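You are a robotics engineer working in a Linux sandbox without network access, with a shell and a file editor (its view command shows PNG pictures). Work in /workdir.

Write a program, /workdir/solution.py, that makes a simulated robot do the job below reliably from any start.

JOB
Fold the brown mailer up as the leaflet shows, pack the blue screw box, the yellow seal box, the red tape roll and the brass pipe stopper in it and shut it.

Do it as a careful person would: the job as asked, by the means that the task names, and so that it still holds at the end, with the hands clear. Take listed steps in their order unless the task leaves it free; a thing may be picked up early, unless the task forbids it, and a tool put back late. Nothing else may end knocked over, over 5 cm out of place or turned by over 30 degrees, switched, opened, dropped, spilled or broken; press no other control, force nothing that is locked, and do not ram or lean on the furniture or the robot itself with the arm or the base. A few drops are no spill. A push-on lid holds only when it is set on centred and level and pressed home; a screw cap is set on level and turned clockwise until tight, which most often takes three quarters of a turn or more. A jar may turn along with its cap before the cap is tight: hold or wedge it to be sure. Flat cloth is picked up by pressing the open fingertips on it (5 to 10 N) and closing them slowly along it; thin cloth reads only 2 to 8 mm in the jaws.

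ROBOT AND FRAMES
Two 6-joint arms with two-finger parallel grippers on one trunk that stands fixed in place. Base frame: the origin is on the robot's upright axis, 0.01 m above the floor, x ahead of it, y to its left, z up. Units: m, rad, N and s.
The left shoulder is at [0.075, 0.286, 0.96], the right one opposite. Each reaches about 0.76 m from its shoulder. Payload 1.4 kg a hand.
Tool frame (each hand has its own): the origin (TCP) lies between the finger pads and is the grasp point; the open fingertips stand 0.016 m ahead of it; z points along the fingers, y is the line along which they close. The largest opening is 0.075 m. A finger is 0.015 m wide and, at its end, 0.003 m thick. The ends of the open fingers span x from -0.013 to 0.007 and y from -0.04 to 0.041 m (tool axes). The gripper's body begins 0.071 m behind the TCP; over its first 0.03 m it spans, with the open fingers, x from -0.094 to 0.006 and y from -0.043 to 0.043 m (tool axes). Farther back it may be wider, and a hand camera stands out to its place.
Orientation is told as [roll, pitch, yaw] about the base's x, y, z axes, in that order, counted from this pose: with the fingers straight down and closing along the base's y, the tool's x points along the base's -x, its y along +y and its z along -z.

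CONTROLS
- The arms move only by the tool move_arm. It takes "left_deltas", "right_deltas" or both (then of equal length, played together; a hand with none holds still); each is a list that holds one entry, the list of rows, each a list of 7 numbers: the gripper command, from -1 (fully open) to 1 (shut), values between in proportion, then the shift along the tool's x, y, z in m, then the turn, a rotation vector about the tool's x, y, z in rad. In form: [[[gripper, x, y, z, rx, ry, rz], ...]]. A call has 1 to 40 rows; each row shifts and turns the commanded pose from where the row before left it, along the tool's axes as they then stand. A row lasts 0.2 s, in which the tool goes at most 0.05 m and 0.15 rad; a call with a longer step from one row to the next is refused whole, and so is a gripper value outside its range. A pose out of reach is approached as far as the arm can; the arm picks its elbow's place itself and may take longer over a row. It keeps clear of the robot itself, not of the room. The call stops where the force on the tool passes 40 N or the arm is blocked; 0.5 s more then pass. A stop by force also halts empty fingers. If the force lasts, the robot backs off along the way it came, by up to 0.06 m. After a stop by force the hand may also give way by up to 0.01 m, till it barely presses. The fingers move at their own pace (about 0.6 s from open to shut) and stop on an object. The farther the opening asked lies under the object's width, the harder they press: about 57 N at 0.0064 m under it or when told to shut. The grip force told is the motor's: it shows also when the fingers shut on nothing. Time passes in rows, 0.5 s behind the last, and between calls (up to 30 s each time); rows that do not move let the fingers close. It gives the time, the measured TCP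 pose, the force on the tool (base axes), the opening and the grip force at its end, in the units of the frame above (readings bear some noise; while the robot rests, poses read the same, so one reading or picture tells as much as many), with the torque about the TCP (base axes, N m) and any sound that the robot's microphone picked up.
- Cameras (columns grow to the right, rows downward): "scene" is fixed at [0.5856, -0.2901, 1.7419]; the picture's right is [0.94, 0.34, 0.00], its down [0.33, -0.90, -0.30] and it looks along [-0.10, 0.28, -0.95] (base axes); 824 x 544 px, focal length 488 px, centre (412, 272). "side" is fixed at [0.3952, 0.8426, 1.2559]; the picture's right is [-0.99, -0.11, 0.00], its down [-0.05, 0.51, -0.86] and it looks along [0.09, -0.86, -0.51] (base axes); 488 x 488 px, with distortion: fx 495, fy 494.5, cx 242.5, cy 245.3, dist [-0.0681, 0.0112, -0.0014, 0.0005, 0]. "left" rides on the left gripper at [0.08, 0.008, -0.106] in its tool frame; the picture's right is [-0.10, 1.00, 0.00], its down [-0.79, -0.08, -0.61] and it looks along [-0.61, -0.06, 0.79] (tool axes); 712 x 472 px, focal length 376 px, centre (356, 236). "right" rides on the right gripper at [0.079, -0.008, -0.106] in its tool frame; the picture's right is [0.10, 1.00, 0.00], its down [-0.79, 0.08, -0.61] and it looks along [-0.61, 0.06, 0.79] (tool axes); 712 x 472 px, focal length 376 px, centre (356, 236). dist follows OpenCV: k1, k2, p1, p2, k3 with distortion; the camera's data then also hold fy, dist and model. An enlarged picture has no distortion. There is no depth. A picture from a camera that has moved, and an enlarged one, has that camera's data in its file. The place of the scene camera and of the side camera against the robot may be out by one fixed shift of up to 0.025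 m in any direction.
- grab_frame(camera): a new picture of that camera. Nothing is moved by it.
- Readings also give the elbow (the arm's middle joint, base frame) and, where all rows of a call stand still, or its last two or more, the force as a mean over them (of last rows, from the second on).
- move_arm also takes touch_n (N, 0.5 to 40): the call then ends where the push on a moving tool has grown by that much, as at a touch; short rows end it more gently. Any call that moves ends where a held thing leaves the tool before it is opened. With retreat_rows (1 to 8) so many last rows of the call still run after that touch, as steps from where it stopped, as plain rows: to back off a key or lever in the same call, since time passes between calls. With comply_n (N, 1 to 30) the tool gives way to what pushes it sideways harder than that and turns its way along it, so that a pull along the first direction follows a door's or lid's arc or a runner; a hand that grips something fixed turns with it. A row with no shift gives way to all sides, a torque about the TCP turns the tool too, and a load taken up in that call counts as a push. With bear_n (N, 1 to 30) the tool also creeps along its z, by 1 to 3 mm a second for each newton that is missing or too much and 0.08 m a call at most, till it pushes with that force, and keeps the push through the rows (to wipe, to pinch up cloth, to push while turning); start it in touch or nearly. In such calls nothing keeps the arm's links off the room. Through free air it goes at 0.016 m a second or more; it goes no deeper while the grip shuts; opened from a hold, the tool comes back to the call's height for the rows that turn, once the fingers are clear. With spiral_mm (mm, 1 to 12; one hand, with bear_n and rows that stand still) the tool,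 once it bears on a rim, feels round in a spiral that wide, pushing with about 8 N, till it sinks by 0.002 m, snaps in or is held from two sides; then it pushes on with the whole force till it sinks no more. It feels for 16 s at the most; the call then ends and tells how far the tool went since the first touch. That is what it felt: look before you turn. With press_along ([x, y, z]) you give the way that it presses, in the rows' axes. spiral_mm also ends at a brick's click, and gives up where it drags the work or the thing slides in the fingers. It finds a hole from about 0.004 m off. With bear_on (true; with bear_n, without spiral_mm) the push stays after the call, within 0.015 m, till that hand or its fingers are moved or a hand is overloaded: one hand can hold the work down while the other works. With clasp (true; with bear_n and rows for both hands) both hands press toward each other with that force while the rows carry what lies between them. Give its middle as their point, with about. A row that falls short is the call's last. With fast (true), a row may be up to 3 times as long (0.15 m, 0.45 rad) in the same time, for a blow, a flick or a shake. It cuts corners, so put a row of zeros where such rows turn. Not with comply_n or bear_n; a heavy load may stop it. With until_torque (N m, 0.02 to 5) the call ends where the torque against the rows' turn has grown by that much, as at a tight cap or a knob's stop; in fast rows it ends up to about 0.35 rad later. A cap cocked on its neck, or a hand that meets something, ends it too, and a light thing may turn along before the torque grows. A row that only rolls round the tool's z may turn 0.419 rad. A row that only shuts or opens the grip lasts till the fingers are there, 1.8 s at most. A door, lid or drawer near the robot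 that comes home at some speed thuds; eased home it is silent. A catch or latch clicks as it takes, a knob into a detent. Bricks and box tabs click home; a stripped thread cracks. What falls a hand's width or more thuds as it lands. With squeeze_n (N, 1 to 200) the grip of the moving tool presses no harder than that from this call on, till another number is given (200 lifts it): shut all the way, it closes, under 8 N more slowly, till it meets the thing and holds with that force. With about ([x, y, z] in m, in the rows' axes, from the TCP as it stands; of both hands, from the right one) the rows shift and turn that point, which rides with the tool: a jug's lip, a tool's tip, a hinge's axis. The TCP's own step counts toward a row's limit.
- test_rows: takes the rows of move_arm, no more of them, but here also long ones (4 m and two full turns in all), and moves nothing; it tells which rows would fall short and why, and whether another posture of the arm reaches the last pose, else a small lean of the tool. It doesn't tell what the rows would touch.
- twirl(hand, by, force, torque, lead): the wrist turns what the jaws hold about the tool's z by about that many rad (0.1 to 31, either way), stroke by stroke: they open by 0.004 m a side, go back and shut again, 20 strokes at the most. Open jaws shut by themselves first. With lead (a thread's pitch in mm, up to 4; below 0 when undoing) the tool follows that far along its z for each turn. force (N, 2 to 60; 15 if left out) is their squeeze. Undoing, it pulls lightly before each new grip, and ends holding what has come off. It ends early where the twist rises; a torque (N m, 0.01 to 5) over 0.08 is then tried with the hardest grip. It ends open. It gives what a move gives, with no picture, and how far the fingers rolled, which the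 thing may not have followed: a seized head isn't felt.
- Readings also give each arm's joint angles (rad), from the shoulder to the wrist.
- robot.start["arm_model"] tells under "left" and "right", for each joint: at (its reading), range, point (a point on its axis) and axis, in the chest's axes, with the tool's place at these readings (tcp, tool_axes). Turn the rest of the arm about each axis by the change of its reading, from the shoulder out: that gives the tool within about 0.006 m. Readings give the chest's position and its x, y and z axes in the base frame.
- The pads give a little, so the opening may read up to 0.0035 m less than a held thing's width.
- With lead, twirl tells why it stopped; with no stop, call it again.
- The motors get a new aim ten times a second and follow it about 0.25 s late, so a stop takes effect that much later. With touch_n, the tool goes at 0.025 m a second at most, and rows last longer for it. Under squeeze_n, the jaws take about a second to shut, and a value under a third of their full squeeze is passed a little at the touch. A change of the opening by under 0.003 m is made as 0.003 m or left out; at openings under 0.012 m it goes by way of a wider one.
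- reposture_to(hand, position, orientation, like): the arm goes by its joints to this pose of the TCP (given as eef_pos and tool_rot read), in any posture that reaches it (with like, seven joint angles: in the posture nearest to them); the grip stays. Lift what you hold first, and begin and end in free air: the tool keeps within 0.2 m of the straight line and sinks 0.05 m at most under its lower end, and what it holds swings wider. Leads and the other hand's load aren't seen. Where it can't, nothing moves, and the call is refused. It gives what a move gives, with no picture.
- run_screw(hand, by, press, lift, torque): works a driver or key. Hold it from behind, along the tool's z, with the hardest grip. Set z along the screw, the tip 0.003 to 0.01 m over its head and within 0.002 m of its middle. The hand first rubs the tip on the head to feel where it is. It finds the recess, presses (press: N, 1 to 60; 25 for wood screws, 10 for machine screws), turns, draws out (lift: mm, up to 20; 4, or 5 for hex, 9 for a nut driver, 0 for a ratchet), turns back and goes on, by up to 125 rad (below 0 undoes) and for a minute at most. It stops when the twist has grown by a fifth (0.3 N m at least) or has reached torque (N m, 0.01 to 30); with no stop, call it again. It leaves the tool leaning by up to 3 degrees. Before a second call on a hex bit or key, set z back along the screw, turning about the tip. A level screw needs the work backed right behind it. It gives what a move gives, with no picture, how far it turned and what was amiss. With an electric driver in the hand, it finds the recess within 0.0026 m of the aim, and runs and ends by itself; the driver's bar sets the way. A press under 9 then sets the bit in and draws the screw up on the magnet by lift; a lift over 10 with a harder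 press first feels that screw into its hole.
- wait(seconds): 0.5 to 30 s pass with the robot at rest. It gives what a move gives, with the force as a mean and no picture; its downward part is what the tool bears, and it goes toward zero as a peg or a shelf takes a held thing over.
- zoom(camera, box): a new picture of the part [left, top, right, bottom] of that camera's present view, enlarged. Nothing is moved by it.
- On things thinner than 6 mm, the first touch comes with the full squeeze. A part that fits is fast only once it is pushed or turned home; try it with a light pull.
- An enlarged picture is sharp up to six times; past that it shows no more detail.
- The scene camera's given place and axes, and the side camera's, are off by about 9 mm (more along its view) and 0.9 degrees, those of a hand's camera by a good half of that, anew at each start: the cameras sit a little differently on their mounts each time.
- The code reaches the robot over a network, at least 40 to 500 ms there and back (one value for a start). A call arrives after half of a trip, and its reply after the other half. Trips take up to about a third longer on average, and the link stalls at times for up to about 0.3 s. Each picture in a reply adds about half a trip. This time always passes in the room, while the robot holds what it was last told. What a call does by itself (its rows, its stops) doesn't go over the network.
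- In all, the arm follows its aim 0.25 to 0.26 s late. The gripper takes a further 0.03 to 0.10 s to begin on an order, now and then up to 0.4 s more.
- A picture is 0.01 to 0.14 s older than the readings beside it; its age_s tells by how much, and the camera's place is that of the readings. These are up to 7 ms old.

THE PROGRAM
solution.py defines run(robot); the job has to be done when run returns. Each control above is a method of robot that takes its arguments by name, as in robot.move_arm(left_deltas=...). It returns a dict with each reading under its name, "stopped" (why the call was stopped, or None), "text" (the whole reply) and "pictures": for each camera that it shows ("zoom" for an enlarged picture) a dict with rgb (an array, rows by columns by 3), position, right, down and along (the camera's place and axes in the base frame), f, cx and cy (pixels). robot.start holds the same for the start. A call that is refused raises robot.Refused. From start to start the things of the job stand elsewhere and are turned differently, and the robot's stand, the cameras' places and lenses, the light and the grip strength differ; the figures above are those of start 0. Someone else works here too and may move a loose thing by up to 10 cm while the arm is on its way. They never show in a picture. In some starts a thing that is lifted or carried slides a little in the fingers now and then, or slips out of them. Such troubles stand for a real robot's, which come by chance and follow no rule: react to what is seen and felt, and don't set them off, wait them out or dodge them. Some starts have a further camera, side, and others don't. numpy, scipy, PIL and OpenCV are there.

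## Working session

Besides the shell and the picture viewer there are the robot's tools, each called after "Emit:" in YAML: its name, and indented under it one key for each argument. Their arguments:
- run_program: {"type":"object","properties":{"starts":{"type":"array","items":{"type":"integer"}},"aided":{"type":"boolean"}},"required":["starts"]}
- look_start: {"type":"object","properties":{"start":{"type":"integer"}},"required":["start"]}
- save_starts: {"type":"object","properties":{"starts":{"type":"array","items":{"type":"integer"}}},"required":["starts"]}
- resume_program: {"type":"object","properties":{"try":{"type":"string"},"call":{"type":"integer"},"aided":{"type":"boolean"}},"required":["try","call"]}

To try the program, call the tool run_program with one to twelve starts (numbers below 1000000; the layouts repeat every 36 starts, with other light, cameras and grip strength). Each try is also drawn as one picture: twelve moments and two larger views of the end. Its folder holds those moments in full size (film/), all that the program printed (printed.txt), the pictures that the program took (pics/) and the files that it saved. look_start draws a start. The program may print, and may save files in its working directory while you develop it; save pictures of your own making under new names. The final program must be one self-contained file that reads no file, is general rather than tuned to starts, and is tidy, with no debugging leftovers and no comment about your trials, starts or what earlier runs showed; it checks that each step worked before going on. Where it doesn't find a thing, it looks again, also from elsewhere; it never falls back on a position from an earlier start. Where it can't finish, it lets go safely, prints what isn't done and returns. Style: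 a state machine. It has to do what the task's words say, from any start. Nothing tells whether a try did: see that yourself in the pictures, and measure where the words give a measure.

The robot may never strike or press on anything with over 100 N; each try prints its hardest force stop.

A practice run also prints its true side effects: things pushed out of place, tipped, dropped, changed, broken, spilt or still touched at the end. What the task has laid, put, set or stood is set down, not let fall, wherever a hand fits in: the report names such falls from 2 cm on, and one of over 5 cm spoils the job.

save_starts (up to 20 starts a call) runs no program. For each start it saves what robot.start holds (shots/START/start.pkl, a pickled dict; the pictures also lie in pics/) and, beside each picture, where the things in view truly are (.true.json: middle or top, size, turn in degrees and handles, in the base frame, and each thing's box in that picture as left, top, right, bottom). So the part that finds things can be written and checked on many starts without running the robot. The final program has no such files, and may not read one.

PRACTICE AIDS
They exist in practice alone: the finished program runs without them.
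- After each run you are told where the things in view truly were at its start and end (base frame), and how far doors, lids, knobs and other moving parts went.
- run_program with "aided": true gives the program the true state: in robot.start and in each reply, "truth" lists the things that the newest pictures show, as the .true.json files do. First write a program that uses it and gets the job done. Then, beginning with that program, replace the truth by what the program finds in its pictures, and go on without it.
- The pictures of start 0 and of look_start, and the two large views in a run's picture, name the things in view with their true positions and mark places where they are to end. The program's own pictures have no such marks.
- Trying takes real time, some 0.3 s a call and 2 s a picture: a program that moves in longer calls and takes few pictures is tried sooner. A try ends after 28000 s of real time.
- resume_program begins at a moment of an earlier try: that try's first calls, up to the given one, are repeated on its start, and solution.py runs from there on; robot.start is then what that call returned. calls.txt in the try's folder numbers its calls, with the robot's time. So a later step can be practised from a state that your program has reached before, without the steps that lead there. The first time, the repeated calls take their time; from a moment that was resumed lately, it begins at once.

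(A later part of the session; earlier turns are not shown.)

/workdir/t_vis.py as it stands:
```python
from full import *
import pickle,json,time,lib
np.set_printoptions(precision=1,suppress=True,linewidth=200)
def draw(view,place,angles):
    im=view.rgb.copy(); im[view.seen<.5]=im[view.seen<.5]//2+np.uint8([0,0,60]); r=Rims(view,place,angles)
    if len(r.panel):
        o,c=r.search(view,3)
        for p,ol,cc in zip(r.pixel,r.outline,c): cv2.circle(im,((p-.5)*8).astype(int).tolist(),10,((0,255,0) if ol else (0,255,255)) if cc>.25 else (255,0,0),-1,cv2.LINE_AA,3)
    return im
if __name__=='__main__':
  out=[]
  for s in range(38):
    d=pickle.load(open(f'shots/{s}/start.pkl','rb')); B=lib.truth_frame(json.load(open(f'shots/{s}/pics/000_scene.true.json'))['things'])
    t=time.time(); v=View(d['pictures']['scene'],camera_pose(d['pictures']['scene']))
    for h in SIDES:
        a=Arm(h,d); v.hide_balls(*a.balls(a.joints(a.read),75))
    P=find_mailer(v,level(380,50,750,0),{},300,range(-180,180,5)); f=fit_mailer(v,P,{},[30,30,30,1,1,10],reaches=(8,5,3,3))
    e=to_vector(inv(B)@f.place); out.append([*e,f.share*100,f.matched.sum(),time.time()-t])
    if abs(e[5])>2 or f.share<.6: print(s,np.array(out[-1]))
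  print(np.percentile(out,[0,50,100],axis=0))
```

```bash
cd /workdir && wc -l src/*.py && ls
```

```text
   120 src/10_geometry.py
   144 src/20_arm.py
   141 src/30_mailer.py
    60 src/35_things.py
   287 src/40_vision.py
   315 src/50_cell.py
   356 src/60_hands.py
   373 src/70_folding.py
   138 src/80_packing.py
   188 src/90_job.py
  2122 total
__pycache__
bodyfit.py
build.py
cal33.pkl
calfit.py
crop.py
dbg.py
dev.py
devx.py
dry.py
ed.py
feas.py
flex.pkl
flexfit.py
full.py
fz.py
gfit.py
gfit2.py
guard.pkl
guard0.pkl
kin.py
lg
lib.py
m1.py
m2.py
maps.py
maps2.py
model.py
mont.py
old_lid.txt
ops.py
pic.py
pics
plan36.py
pnp.py
pnp5.pkl
prim.py
rect.py
rooms.pkl
rp.py
rs
runs
search.py
shots
solution.py
src
src_v7
st.py
start0
stt.py
t_lid.py
t_room.py
t_things.py
t_vis.py
tab.py
tab2.py
tips.py
top.py
top2.py
v.py
```

```bash
cd /workdir && cat dry.py plan36.py devx.py build.py rs lg
```

```text
"""offline run of solution.py with a perfect arm and no vision"""
import sys,os; sys.path.insert(0,'/workdir'); os.makedirs('/tmp/dry',exist_ok=True); os.chdir('/tmp/dry')
from devx import *
def rec(c,v,free=None):
    for n in free or (): c.angles.setdefault(n,28)
    return True
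class Fake:
    dry=True
    class Refused(Exception): pass
    def attach(s,c):
        s.c=c; s.T={h:a.order.copy() for h,a in c.arms.items()}; s.w={h:a.width for h,a in c.arms.items()}; s.t=0
        c.log=sys.stdout; c.verbose='v' in sys.argv
        Jaws.land=lambda j,t,w,f,x,z=FACE:j.move([j(t,w,f,x,z)]); Jaws.expect=lambda *a:None; DevCell.save=lambda s:None; DevCell.see=lambda *a,**k:None
        DevCell.recognise=rec; DevCell.view=lambda *a:None; DevCell.search=lambda c,n:c.park(*SIDES) or True; DevCell.spot=lambda c,n,h:c.things[n]
    def wait(s,**k): return s.move_arm()
    def move_arm(s,**k):
        r=dict(text='',stopped=None); s.c.heard+='click click'
        for h in SIDES:
            for row in k.get(h+'_deltas',[[]])[0]:
                assert norm(np.array(row[1:4]))<=.05 and norm(np.array(row[4:]))<=.15,row
                s.T[h]=s.T[h]@from_vector(np.array(row[1:])/np.repeat([.001,DEG],3)); s.w[h]=max(2.3,(1-row[0])*37.5)
            r.update({h+'_eef_pos':s.T[h][:3,3]/1000,h+'_tool_rot':Rotation.from_matrix(s.T[h][:3,:3]*[-1,1,-1]).as_euler('xyz'),h+'_ft_force':[0,0,6.],h+'_wrist_torque':[0,0,0.],h+'_width':s.w[h]/1000,h+'_grasp_force':0})
        return r
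import time
if __name__=='__main__': import solution; t=time.time(); f=Fake(); solution.run(f); print('dry ok',f.c.n,round(time.time()-t))
"""offline feasibility of the whole job: plan36.py "starts" [first state] [last state] [v]"""
import sys; sys.path.insert(0,'/workdir')
from dry import *
import t_room,io,traceback
from multiprocessing import Pool
ROOMS=pickle.load(open('/workdir/rooms.pkl','rb'))
def one(n):
    t=time.time(); c=t_room.cell(n,DevCell); c.setup(); f=Fake(); f.start=c.robot.start; c.robot=f; c.dry=True
    T=t_room.truth(n); tray,c.leaflet,pts=ROOMS[n]; c.things={TRAY:tray}; c.table=fence(np.r_[apply(c.place,EDGE_POINT),tray.outline(),pts])
    for k in GOODS: c.things[k]=Lying(level(*np.array(T[k]['centre'][:2])*1000,c.height+2.6,T[k]['yaw']),np.array(KINDS[k].size,float),KINDS[k].rounding)
    r=np.random.default_rng(n+int(os.environ.get('SEED',0)))
    for a in c.arms.values(): a.offset=r.normal(0,1.8,6).clip(-4,4)*DEG
    first=sys.argv[2] if len(sys.argv)>2 else 'centre_blank'; last=sys.argv[3] if len(sys.argv)>3 else ''
    if first!='centre_blank':
        try: c.__dict__.update(pickle.load(open(f'/tmp/dry/{n}_{first}.pkl','rb')))
        except FileNotFoundError: return f'{n}: no state'
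    f.attach(c); c.log=io.StringIO(); c.survey=lambda k:None; state=getattr(c,first); res='ok'
    try:
        while state:
            pickle.dump({k:v for k,v in c.__dict__.items() if k not in('robot','log','survey')},open(f'/tmp/dry/{n}_{state.__name__}.pkl','wb'))
            if state.__name__==last: break
            c.p('==',state.__name__); state=state()
    except Setback as e: res=f'FAIL {state.__name__}/{[x.name for x in traceback.extract_tb(e.__traceback__)][2:]}: {e}'
    L=c.log.getvalue(); open(f'/tmp/dry/{n}.log','w').write(L)
    if 'v' in sys.argv: print(L)
    out=[]
    for l in L.split('\n'):
        w=l.split()
        if l.startswith('=='): st=''.join(x[0] for x in w[1].split('_'))
        if l.startswith('bring') and w[1:4]!=w[5:8]: out.append(st+':'+','.join(w[5:8]))
        if l.startswith('tray'): out.append('T'+','.join(w[4:7])[:-3])
    return f'{n}: {res} {time.time()-t:.0f}s '+' '.join(out)
if __name__=='__main__':
    with Pool(2) as p:
        for r in p.imap(one,eval(sys.argv[1])): print(r,flush=True)
import sys,os,copy,pickle,json
sys.path.insert(0,'/workdir')
import full
from full import *
import lib
from t_vis import draw
def short(n): return {'tuck':'tf','left wing':'llw','right wing':'rlw'}.get(n) or ''.join(w[0] for w in n.split())
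fm=lambda v,n=1:' '.join(f'{x:.{n}f}' for x in np.ravel(v))
class DevMixin:
    def setup(s,call=0,st=None):
        s.log=open('log.txt','w'); s.n=call; s.st=st or {}; s.npic=0; s.truth={}; s.dry=False; s.verbose=0
    def p(s,*a): print(*a,file=s.log,flush=True)
    def save(s):
        s.st[s.n]=pickle.dumps({k:v for k,v in s.__dict__.items() if k not in('robot','log','st','n','npic','lastview','truth','heard','dry')}); pickle.dump(s.st,open('st.pkl','wb'))
    def call(s,name,**a):
        if name!='move_arm': s.save()
        r=super().call(name,**a); s.n+=1; s.t=r.get('t')
        if name in('zoom','grab_frame'): s.truth={t['name'].replace('brown mailer ',''):t for t in r.get('truth',[])}
        for k,v in r.items():
            if name not in('zoom','grab_frame') and not k.startswith(('left','right','chest','truth','pictures','text','stopped','arm_model','stops')) and k!='t': s.p(f'  c{s.n}',k,v)
        if r.get('stopped'): s.p(f'  c{s.n} STOP',r['stopped'][:110])
        for l in r['text'].split('\n'):
            if any(w in l.lower() for w in ('out of reach',)): s.p(f'  c{s.n} !!',l[:170])
        s.save(); return r
    def view(s,camera,box=None):
        s.lastview=v=super().view(camera,box); return v
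    def shot(s,v,place=None,angles=None):
        cv2.imwrite(f'v{s.npic}.png',draw(v,s.place if place is None else place,s.angles if angles is None else angles)[...,::-1]); cv2.imwrite(f'r{s.npic}.png',v.rgb[...,::-1])
        pickle.dump(dict(pose=v.pose,focal=v.focal,centre=v.centre,seen=np.packbits(v.seen>.5),place=s.place,angles=s.angles,truth=s.truth),open(f'r{s.npic}.pkl','wb')); s.npic+=1
    def true_angles(s): return ' '.join(f"{''.join(w[0] for w in k.split())}{t['now']:.0f}" for k,t in sorted(s.truth.items()) if abs(t.get('now',0))>1.5 and (abs(t.get('now',0)-90)>1.6 or 'lid' in k or 'tuck' in k))
    def match(s,view,free=None,**k):
        f=super().match(view,free,**k); s.shot(view,f.place,f.angles)
        s.p(f'V{s.npic-1} c{s.n} {f.share:.2f}/{f.matched.sum():.0f} d',fm(to_vector(inv(s.place)@f.place)[[0,1,2,5]],0),*[f'{short(n)}={f.angles.get(n,0):.0f}/{f.matched[NAMES.index(n)]}' for n in free or()],'|',s.true_angles()); return f
    def see(s,note='',P=(0,0,30),r=150,cam='scene'):
        if cam=='side':
            c=s.robot.start['pictures']['side']; uv,z=lib.project(c,apply(s.place,P)); k=r*c['f']/z; uv=np.clip(uv,k,c['rgb'].shape[1::-1]-k*np.ones(2)); v=s.view('side',[*uv-k,*uv+k]); v.seen[:]=1
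        else: v=s.overhead(apply(s.place,P),r) if cam=='scene' else s.view(cam)
        if cam=='scene' and 'front wall' not in s.truth:
            t=s.truth; s.overhead(apply(s.place,(0,0,30)),45); s.truth={**t,**s.truth}
        s.shot(v); s.p(f'S{s.npic-1} c{s.n}',note,s.true_angles(),s.true_place())
    def true_place(s):
        t=s.truth.get('brown mailer')
        return '@'+fm(apply(inv(s.place),np.array(t['centre'])*1000),0)+f" y{t['yaw']-heading(s.place):.0f} t{t['tilt']}"+s.true_goods() if t else ''
    def true_goods(s):
        t=s.truth['brown mailer']; F=inv(level(*np.array(t['centre'])*1000,t['yaw']))
        return ''.join(f" {n.split()[0]}:{fm(p,0)}/{(s.truth[n]['yaw']-t['yaw']+45)%90-45:.0f}/{s.truth[n]['tilt']:.0f}" for n in GOODS if n in s.truth and abs(p:=apply(F,np.array(s.truth[n]['centre'])*1000)).max()<95)
    def watch(s,side,P,eye):
        a=s.arms[side]; P,eye=apply(s.place,P),apply(s.place,eye)
        st=max((Step(axes(eye,X,P-eye)@turn(2,r*DEG)@turn(0,-12*DEG)@inv(a.mount),OPEN) for r in range(0,360,15)),key=lambda t:s.ease(side,[t]))
        s.p('watch',fm(s.ease(side,[st]),2)); s.travel(side,st)
    def choose(s,*a,**k):
        j=super().choose(*a,**k); s.p('choose',j.side,j.flip,j.pitch,fm(j.local[:3,3],0),f'ease {j.ease:.2f}',*[f'| {k.flip} {k.pitch} {fm(k.local[:2,3],0)}' for k in j.partners]); return j
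    def choose_pair(s,*a,**k):
        j0=super().choose_pair(*a,**k); s.p('pair',*[f'{j.side} {j.flip} {j.pitch} {fm(j.local[:2,3],0)} e{j.ease:.2f} |' for j in (j0,j0.holder)]); return j0
    def send(s,orders,pace,*a):
        s.save(); super().send(orders,pace,*a)
        for h in orders:
            e=to_vector(inv(s.arms[h].order)@s.arms[h].read)
            if pace>40 and (norm(e[:3])>4 or norm(e[3:])>1.2): s.p(f'  c{s.n} travel err',fm(e))
    def move(s,paths,**k):
        try: super().move(paths,**k)
        except Setback as e:
            if 'cannot' in str(e):
                for h,st in paths.items(): q=s.arms[h].aim(st)[1]; s.p('  lee',fm(s.arms[h].leeway(q),2),'room',fm(s.room(h,s.arms[h].aim(st),st[0].width,None)),'q',fm(q[-1]/DEG,0))
            raise
    def tell(s,j,note=''):
        a=j.arm; s.p(f' c{s.n} {note} in',fm(j.tip(-1)),'out',fm(j.tip(1)[::2]),f'a{j.tilt():.1f} w{a.width:.1f} F',fm(a.force@j.frame[:3,:3],0))
class DevCell(DevMixin,Job): pass
def rundir(run):
    import glob
    if run=='-': return sorted(glob.glob('/workdir/runs/*'))[-1]
    n,_,k=str(run).partition('/'); return glob.glob(f'/workdir/runs/{int(n):03d}_start{k or "*"}')[0]
class Shim:
    def __init__(s,robot,start): s._r=robot; s.start=start
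    def __getattr__(s,k): return getattr(s._r,k)
def make(robot,run=None,call=0):
    if run is None:
        c=DevCell(robot); c.setup(); pickle.dump({k:v for k,v in robot.start.items()},open('start.pkl','wb')); return c
    import glob,shutil
    d=rundir(run); shutil.copy(d+'/start.pkl','start.pkl')
    c=DevCell(Shim(robot,pickle.load(open('start.pkl','rb')))); st={k:v for k,v in pickle.load(open(d+'/st.pkl','rb')).items() if k<=call}
    c.__dict__.update(pickle.loads(st[call])); c.setup(call,st)
    if hasattr(type(robot),'dry'): robot.attach(c); c.dry=True
    return c

_move=Jaws.move
def _told(j,steps,**k):
    import inspect
    f=inspect.stack()[1]
    try: _move(j,steps,**k)
    finally:
        if getattr(j.cell,'verbose',1) and (not j.cell.dry or 'v' in sys.argv): j.cell.tell(j,f.function)
Jaws.move=_told

def why(c,side,steps,beside=None):
    a=c.arms[side]; q,o=a.aim(steps); b=np.r_[q,o]; wd=max(s.width for s in steps); out=[]
    for qq,s in zip(q,steps):
        ce,r=a.balls(qq,s.width); fr=c.place@panel_frames({**c.angles,**s.angles})
        d=box_distance((ce-fr[:,None,:3,3])@fr[:,:3,:3],*BOUNDS)-r; d=np.r_[d,[ce[:,2]-c.place[2,3]-r]]; d[:,:BLADES]=99
        i,k=np.unravel_index(d.argmin(),d.shape); out.append((d.min(),f'{d.min():.0f}:{short((NAMES+["T"])[i])}/{k}'))
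    return f'lee {a.leeway(b).min():.2f} trunk {c.room(side,(q,o),wd,None):.0f} oth {c.room(side,(q,o),wd,beside):.0f} card {min(out)[1]}@{np.argmin([o[0] for o in out])} q {fm(q[[0,-1],1:]/DEG,0)}'

def _do(c,f,*a): c.p('==',c.n,f.__name__,*[x for x in a if isinstance(x,str)]); return f(*a)
DevMixin.do=_do
np.set_printoptions(precision=1,suppress=True)
DevMixin.why=why
full.fm=fm
_opt=Hands.options
def _options(s,frames,steps,*a,**k):
    o=_opt(s,frames,steps,*a,**k)
    if 'o' in sys.argv:
        for j in o[:8]: s.p('   opt',j.side,j.flip,j.pitch,fm(j.local[:3,3],0),why(s,j.side,steps(j),k.get('beside')))
    return o
DevCell.options=_options

class Halt(Exception): pass
def _failed(c):
    import traceback
    c.p('   at',*[x.name for x in traceback.extract_tb(sys.exc_info()[2])][1:]); c.fails=getattr(c,'fails',0)+1
    c.see('failed',(0,0,30),200)
    if c.fails>=getattr(c,'maxfails',99): raise Halt
DevMixin.failed=_failed
def go(c,state,maxfails=1,last=None):
    c.fails=0; c.maxfails=maxfails
    if last: setattr(DevCell,last,lambda c:None)
    try: c.work(getattr(c,state))
    except Halt: pass
import glob,sys
s='\n\n'.join(open(f).read().strip('\n')+'\n' for f in sorted(glob.glob('/workdir/src/*.py')))
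open('/workdir/full.py','w').write(s)
if 'final' in sys.argv: open('/workdir/solution.py','w').write(s)
#!/bin/sh
# rs RUN CALL STATE [maxfails] [last] [extra code]
cat > /workdir/solution.py <<F
import sys; sys.path.insert(0,'/workdir')
from devx import *
def run(robot):
    c=make(robot,'$1',$2); ${6:-pass}
    go(c,'$3',${4:-1},'$5')
F
cd /workdir; python3 build.py
#!/bin/sh
# lg [cols] [n runs] [tail lines]
for d in $(ls -d /workdir/runs/* | tail -${2:-1}); do echo "#### $(basename $d)"; cat $d/log.txt | grep -v "travel err" | sed -E 's/np.float64//g' | cut -c1-${1:-200} | tail -${3:-999}; done
```

```bash
cd /workdir && cat src/90_job.py src/80_packing.py
```

```text
# ---------------------------------------------------------------- the job

# x, y and heading of the mailer about which the arms reach each part of the work best
FLAT_WORK, WALL_WORK, WING_WORK, LID_WORK = (385, 110, -50), (425, 100, -84), (400, 0, -90), (370, 0, -100)
RAISED = 17     # from this angle on a finger fits under a flap
AJAR = (30, 60), (50, 60), (70, 60), (80, 30), (55, 90)     # angles of lid and tuck on a box that is not shut
TRIES = 4


class Job(Packer):
    """The states of the job: each one does what is still missing of its part and gives the next state."""

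    home = None     # where the tray stood

    def find_blank(self):
        self.survey(3)
        self.map_table()
        return self.centre_blank

    def centre_blank(self):
        self.station = FLAT_WORK
        self.locate()
        self.bring()
        return self.calibrate_arms

    def calibrate_arms(self):
        self.survey(len(GAUGING))
        for side in SIDES:
            self.feel_tips(side)
        self.search(TRAY)
        return self.lift_edges

    def stand(self, name, least, *bent_to):
        """Raises a flap of the flat blank until it stays at the least angle or more."""
        for _ in range(5):
            if self.angles.get(name, 0) >= least:
                return
            self.locate()
            if self.angles.get(name, 0) < RAISED:
                self.lift(name)
            else:
                self.bend(name, *bent_to)
        raise Setback(f'the {name} does not stay up')

    def lift_edges(self):
        for name in ('left inner wall', 'right inner wall', 'left back ear', 'right back ear', 'front wall'):
            self.stand(name, RAISED)
        return self.stand_back_ears

    def stand_back_ears(self):
        for side in SIDES:
            self.stand(f'{side} back ear', 85, 128, 158)
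        return self.stand_front_wall

    def stand_front_wall(self):
        self.stand('front wall', 83, 149, 149)
        self.angles.update({f'{side} front ear': -14 for side in SIDES})      # the table has bent them back
        return self.crease_back_wall

    def crease_back_wall(self):
        self.locate()
        self.crease_back()
        self.locate({'back wall': range(0, 60, 2)})
        if self.angles['back wall'] < 30:
            raise Setback('the back wall does not stay up')
        return self.turn_front_ears

    def turn_front_ears(self):
        self.station = WALL_WORK
        self.bring()
        for side in SIDES:
            name = f'{side} front ear'
            if self.angles[name] < 85 or self.angles['front wall'] < 82:
                self.locate()
                self.swing_ear(side)
            if self.angles[name] < 85:
                raise Setback(f'the {name} does not stay in')
        self.locate({'front wall': range(68, 93, 4)})
        if self.angles['front wall'] < 82:
            raise Setback('the front wall leans out')
        return self.lock_right_wall

    def lock_wall(self, rolling, *raising):
        for jaws in raising:
            self.raise_side(jaws)
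        self.roll(rolling)
        self.release(other(rolling.side), 40)
        self.release(rolling.side, 30)

    def lock_right_wall(self):
        self.locate({'back wall': range(0, 60, 2)})
        self.lock_wall(*self.hold_back())
        return self.lock_left_wall

    def lock_left_wall(self):
        self.locate()
        self.lock_wall(*self.hold_wall())
        return self.bring_tray

    def bring_tray(self):
        self.locate()
        for name in (TRAY, *GOODS):
            self.search(name)
        if TRAY in self.things:
            self.home = self.things[TRAY].frame if self.home is None else self.home
            self.fetch_tray()
        return self.pack_goods

    def pack_goods(self):
        for name in GOODS:
            if name not in self.packed:
                self.locate()
                if not self.search(name):
                    raise Setback(f'the {name} is not to be seen')
                self.pack(name)
        return self.return_tray

    def return_tray(self):
        if self.home is not None and self.search(TRAY) and norm((self.things[TRAY].frame - self.home)[:2, 3]) > 15:
            frame = self.things[TRAY].frame
            self.draw_tray(level(*self.home[:3, 3], heading(frame) + (heading(self.home) - heading(frame) + 90) % 180 - 90))
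        return self.fold_right_wing

    def fold_right_wing(self):
        self.station = WING_WORK
        self.locate()
        self.free_wing(self.fold_wing('right', False))
        self.release('left', 40)
        return self.fold_tuck

    def fold_tuck(self):
        self.locate()
        self.crease_tuck()
        self.locate({'tuck': range(0, 70, 4)})
        if self.angles['tuck'] < 30:
            raise Setback('the tuck does not stay bent')
        return self.shut_box

    def shut_box(self):
        self.station = LID_WORK
        self.locate()
        clamp = self.fold_wing('left', True)
        self.release('right', 40)
        self.shut_lid(clamp)
        return self.seat_lid

    def seat_lid(self):
        self.locate()
        home = self.press_lid()
        self.park(*SIDES)
        view, shares = self.overhead(apply(self.place, (0, 0, 60)), 200), []
        for self.angles['lid'], self.angles['tuck'] in (*AJAR, (90, 90)):
            shares.append(self.match(view).share)
        if not home or shares[-1] < max(shares) - .05:
            raise Setback('the lid does not stay shut')

    def let_go(self):
        """Frees both hands and parks them, as far as that goes."""
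        for side, arm in self.arms.items():
            arm.load = 0
            if abs(arm.joints(arm.read) - PARKED).max() > .15:
                with suppress(Setback, self.robot.Refused):
                    self.release(side, min(OPEN, max(40, arm.width + 10)))
        for side in SIDES * 2:
            with suppress(Setback, self.robot.Refused):
                self.park(side)

    def work(self, state):
        """Runs the states; one that meets with a setback is begun again."""
        tries = 0
        while state:
            try:
                self.p('==', self.n, state.__name__)
                state, tries = state(), 0
            except (Setback, self.robot.Refused) as setback:
                print(f'Setback in {state.__name__}: {setback}')
                self.p('!!', self.n, setback); self.failed()
                self.let_go()
                tries += 1
                if tries == TRIES:
                    print('Not done:', state.__name__.replace('_', ' '), 'and all that follows it.')
                    return
        print('The mailer is folded, packed and shut.')


def run(robot):
    job = Job(robot)
    job.work(job.find_blank)
# ---------------------------------------------------------------- packing

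STOWAGE = np.array([(-60, -46), (60, 51)])      # the part of the base that the wings and the tuck leave free
FAR = 565       # up to here from its shoulder, a hand takes a thing however it is turned
GENTLY = 15


class Packer(Folder):
    """Takes the goods from the tray into the box."""

    def extent(self, jaws, thing):
        """The size of a thing between these jaws, across them and upward."""
        return thing.size if thing.rounding else abs((inv(jaws.frame) @ thing.frame)[:3, :3]) @ thing.size

    def taking(self, jaws, thing):
        """The steps that straddle a thing and lift it."""
        width, low = min(OPEN, self.extent(jaws, thing)[0] + 22), max(2, thing.size[2] / 2 - 8)
        steps = [jaws(0, width, 0, 0, low + up) for up in (45, 0, 45)]
        return steps + [steps[0].back(50, width)]

    def setting(self, side, size, rounding, lean):
        """Where in the box a thing goes, as far in a back corner as there is room, and the steps that set it there."""
        thing = Lying(shift(z=FACE), size, rounding)
        points = np.r_[thing.outline(), thing.outline() / 2, list(product((-size[0] / 2 - 6, size[0] / 2 + 6), (-10, 0, 10), [0]))]
        xs, ys = np.linspace(STOWAGE[0] + size[:2] / 2, STOWAGE[1] - size[:2] / 2, 21).T
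        spots = np.array(list(product(xs, ys, [0])))
        gaps = np.min([packed.beside(spots[:, None] + points[::3]).min(1) for packed in self.packed.values()], 0, initial=8)
        x, y, _ = spots[np.argmax(100 * gaps + abs(spots[:, 0]) + 1.1 * spots[:, 1])]
        jaws = Jaws(self, side, shift(x, y, FACE), -1, np.interp(y, (-24, 33), (15, 45)))    # between front wall and lid
        tilt = np.sign(x) * np.interp(abs(x) + size[0] / 2, (48, 66), (0, 11))                # away from the side wall
        low = max(2, size[2] / 2 - 8) + dot(size[:2], abs(sin(np.array([tilt, jaws.pitch - lean])))) / 2 - 2
        return (thing.moved(shift(x, y)), abs(jaws.pitch - lean),
                [jaws(tilt, size[0] + 10, 0, 0, z, y=back) for z, back in ((105, -20), (80, 0), (low + 12, 0), (low, 0))])

    def picker(self, name):
        """The hand and bearing that take a thing and set it into the box most comfortably and most nearly level."""
        thing, self.handled, rated = self.things[name], name, []
        for side, arm in self.arms.items():
            outward = heading(axes(X, thing.frame[:3, 3] - arm.shoulder, Z)) - heading(thing.frame)
            yaws = outward + np.arange(0, 360, 30) if thing.rounding else range(0, 360, 90)
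            for jaws in self.options([inv(self.place) @ thing.frame @ turn(2, yaw * DEG) for yaw in yaws],
                                     lambda jaws: self.taking(jaws, thing), [side], (14, 22, 30, 38), [-1], first=ENDS)[:6]:
                askew = 0
                if jaws.ease >= 0:
                    _, askew, steps = self.setting(side, self.extent(jaws, thing), thing.rounding, jaws.pitch)
                    jaws.ease = min(jaws.ease, self.ease(side, steps), (24 - askew) / 50)
                rated.append((min(jaws.ease, EASY + .02) - askew / 1000, jaws))
        self.handled = None
        return max(rated, key=lambda pair: pair[0])[1]

    def with_tray_at(self, place):
        """The loose things as they lie once the tray has been drawn to this place."""
        tray = self.things[TRAY]
        return {name: thing.moved(place @ inv(tray.frame)) if tray.beside(thing.frame[:3, 3]) < 0 else thing
                for name, thing in self.things.items()}

    def tray_hand(self, goal):
        """The best hand, and its steps, to draw the tray to the goal by its rim."""
        tray, things = self.things[TRAY], self.things
        frames = [tray.frame @ turn(2, k * np.pi / 2) @ shift(tray.size[k % 2] / 2 - 1.5, part * tray.size[1 - k % 2])
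                  for k, part in product(range(4), (-.35, 0, .35))]
        frames = [inv(self.place) @ frame for frame in frames
                  if all(thing.beside(frame[:3, 3]) > 20 for thing in things.values() if thing is not tray)]
        self.things = {}
        jaws, path = self.towing(frames, tray.frame, goal, (90, 8, 24), False)
        self.things = things
        return jaws, path

    def draw_tray(self, goal):
        jaws, path = self.tray_hand(goal)
        self.p('tray', fm(self.things[TRAY].frame[:2,3],0), '->', fm(goal[:2,3],0), jaws.side, jaws.pitch, fm(jaws.ease,2))
        if jaws.ease < 0:
            raise Setback('no hand can draw the tray')
        self.draw(jaws, path, 25)
        self.things = self.with_tray_at(goal)
        if not self.search(TRAY) or norm(self.things[TRAY].frame[:2, 3] - goal[:2, 3]) > 20:
            raise Setback('the tray did not come along')

    def fetch_tray(self):
        """Draws the tray near enough for the goods on it to be taken, and moves the box out of the way of that."""
        def gap(place):
            points = apply(place @ inv(tray.frame), tray.outline())
            return min(20 - outside(self.table, points).max(),
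                       np.inf if self.leaflet is None else outside(self.leaflet, points).min() - 40)

        def near(place):
            return any(all(norm((self.with_tray_at(place)[name].frame[:3, 3] - arm.shoulder)[:2]) < FAR for name in goods)
                       for arm in self.arms.values())

        def rate():
            low = apply(self.place, self.rims())
            ease = min(tray.moved(between(tray.frame, goal, part) @ inv(tray.frame)).beside(low).min()
                       for part in np.linspace(0, 1, 5)) / 100 - .1
            self.things = self.with_tray_at(goal)
            for name in goods:
                ease = ease if ease < 0 else min(ease, self.picker(name).ease)
            self.things = things
            return ease if ease < 0 or near(tray.frame) else min(ease, self.tray_hand(goal)[0].ease)
        things, tray = self.things, self.things[TRAY]
        goods = [name for name in GOODS if name in things and tray.beside(things[name].frame[:3, 3]) < 0]
        for goal in islice(free_places(tray.frame, tray.frame, gap, fits=near), 8):
            if rate() > TIGHT or self.bring(rate, TIGHT):
                if norm(goal[:2, 3] - tray.frame[:2, 3]) > 1:
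                    self.draw_tray(goal)
                return
        raise Setback('there is no place for the tray within reach')

    def pack(self, name):
        """Takes a thing, after a last look at it by the hand's camera, and sets it down in the box."""
        jaws = self.within_reach(lambda: self.picker(name))
        side, arm, before = jaws.side, jaws.arm, self.things[name]
        self.park(other(side))
        near = self.hover(side, before.frame[:3, 3], 100)
        thing = find_thing(self.view(side), KINDS[name], self.floor(name)) if near else before
        if thing is None or norm(thing.frame[:3, 3] - before.frame[:3, 3]) > 20:
            raise Setback(f'the {name} is not where it was')
        turned = 0 if thing.rounding else (heading(thing.frame) - heading(jaws.frame) + 45) % 90 - 45
        jaws.local = inv(self.place) @ level(*thing.frame[:3, 3], heading(jaws.frame) + turned)
        size, path = self.extent(jaws, thing), self.taking(jaws, thing)
        self.travel(side, path[0])
        jaws.move(path[1:2] * 2)
        jaws.move([replace(path[1], width=0)], squeeze=GENTLY)
        self.p('grip', name, side, jaws.pitch, fm(size[:2],0), fm(arm.width), 'd', fm(thing.frame[:3, 3] - before.frame[:3, 3],0))
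        jaws.expect(size[0], 7)
        jaws.move([replace(step, width=0) for step in path[2:]], squeeze=GENTLY)
        jaws.expect(size[0], 7)
        packed, _, path = self.setting(side, size, thing.rounding, jaws.pitch)
        arm.load = norm(size[:2]) / 2
        self.travel(side, replace(path[0], width=0), GENTLY)
        jaws.expect(size[0], 7)
        jaws.move([replace(step, width=0) for step in path[1:]], pace=10, squeeze=GENTLY)
        jaws.expect(size[0], 7)
        arm.load = 0
        jaws.move(path[-1:] * 3 + path[::-1])
        self.see(f'set {packed.frame[:2, 3]}', cam=side)
        self.packed[name] = packed
        del self.things[name]
```

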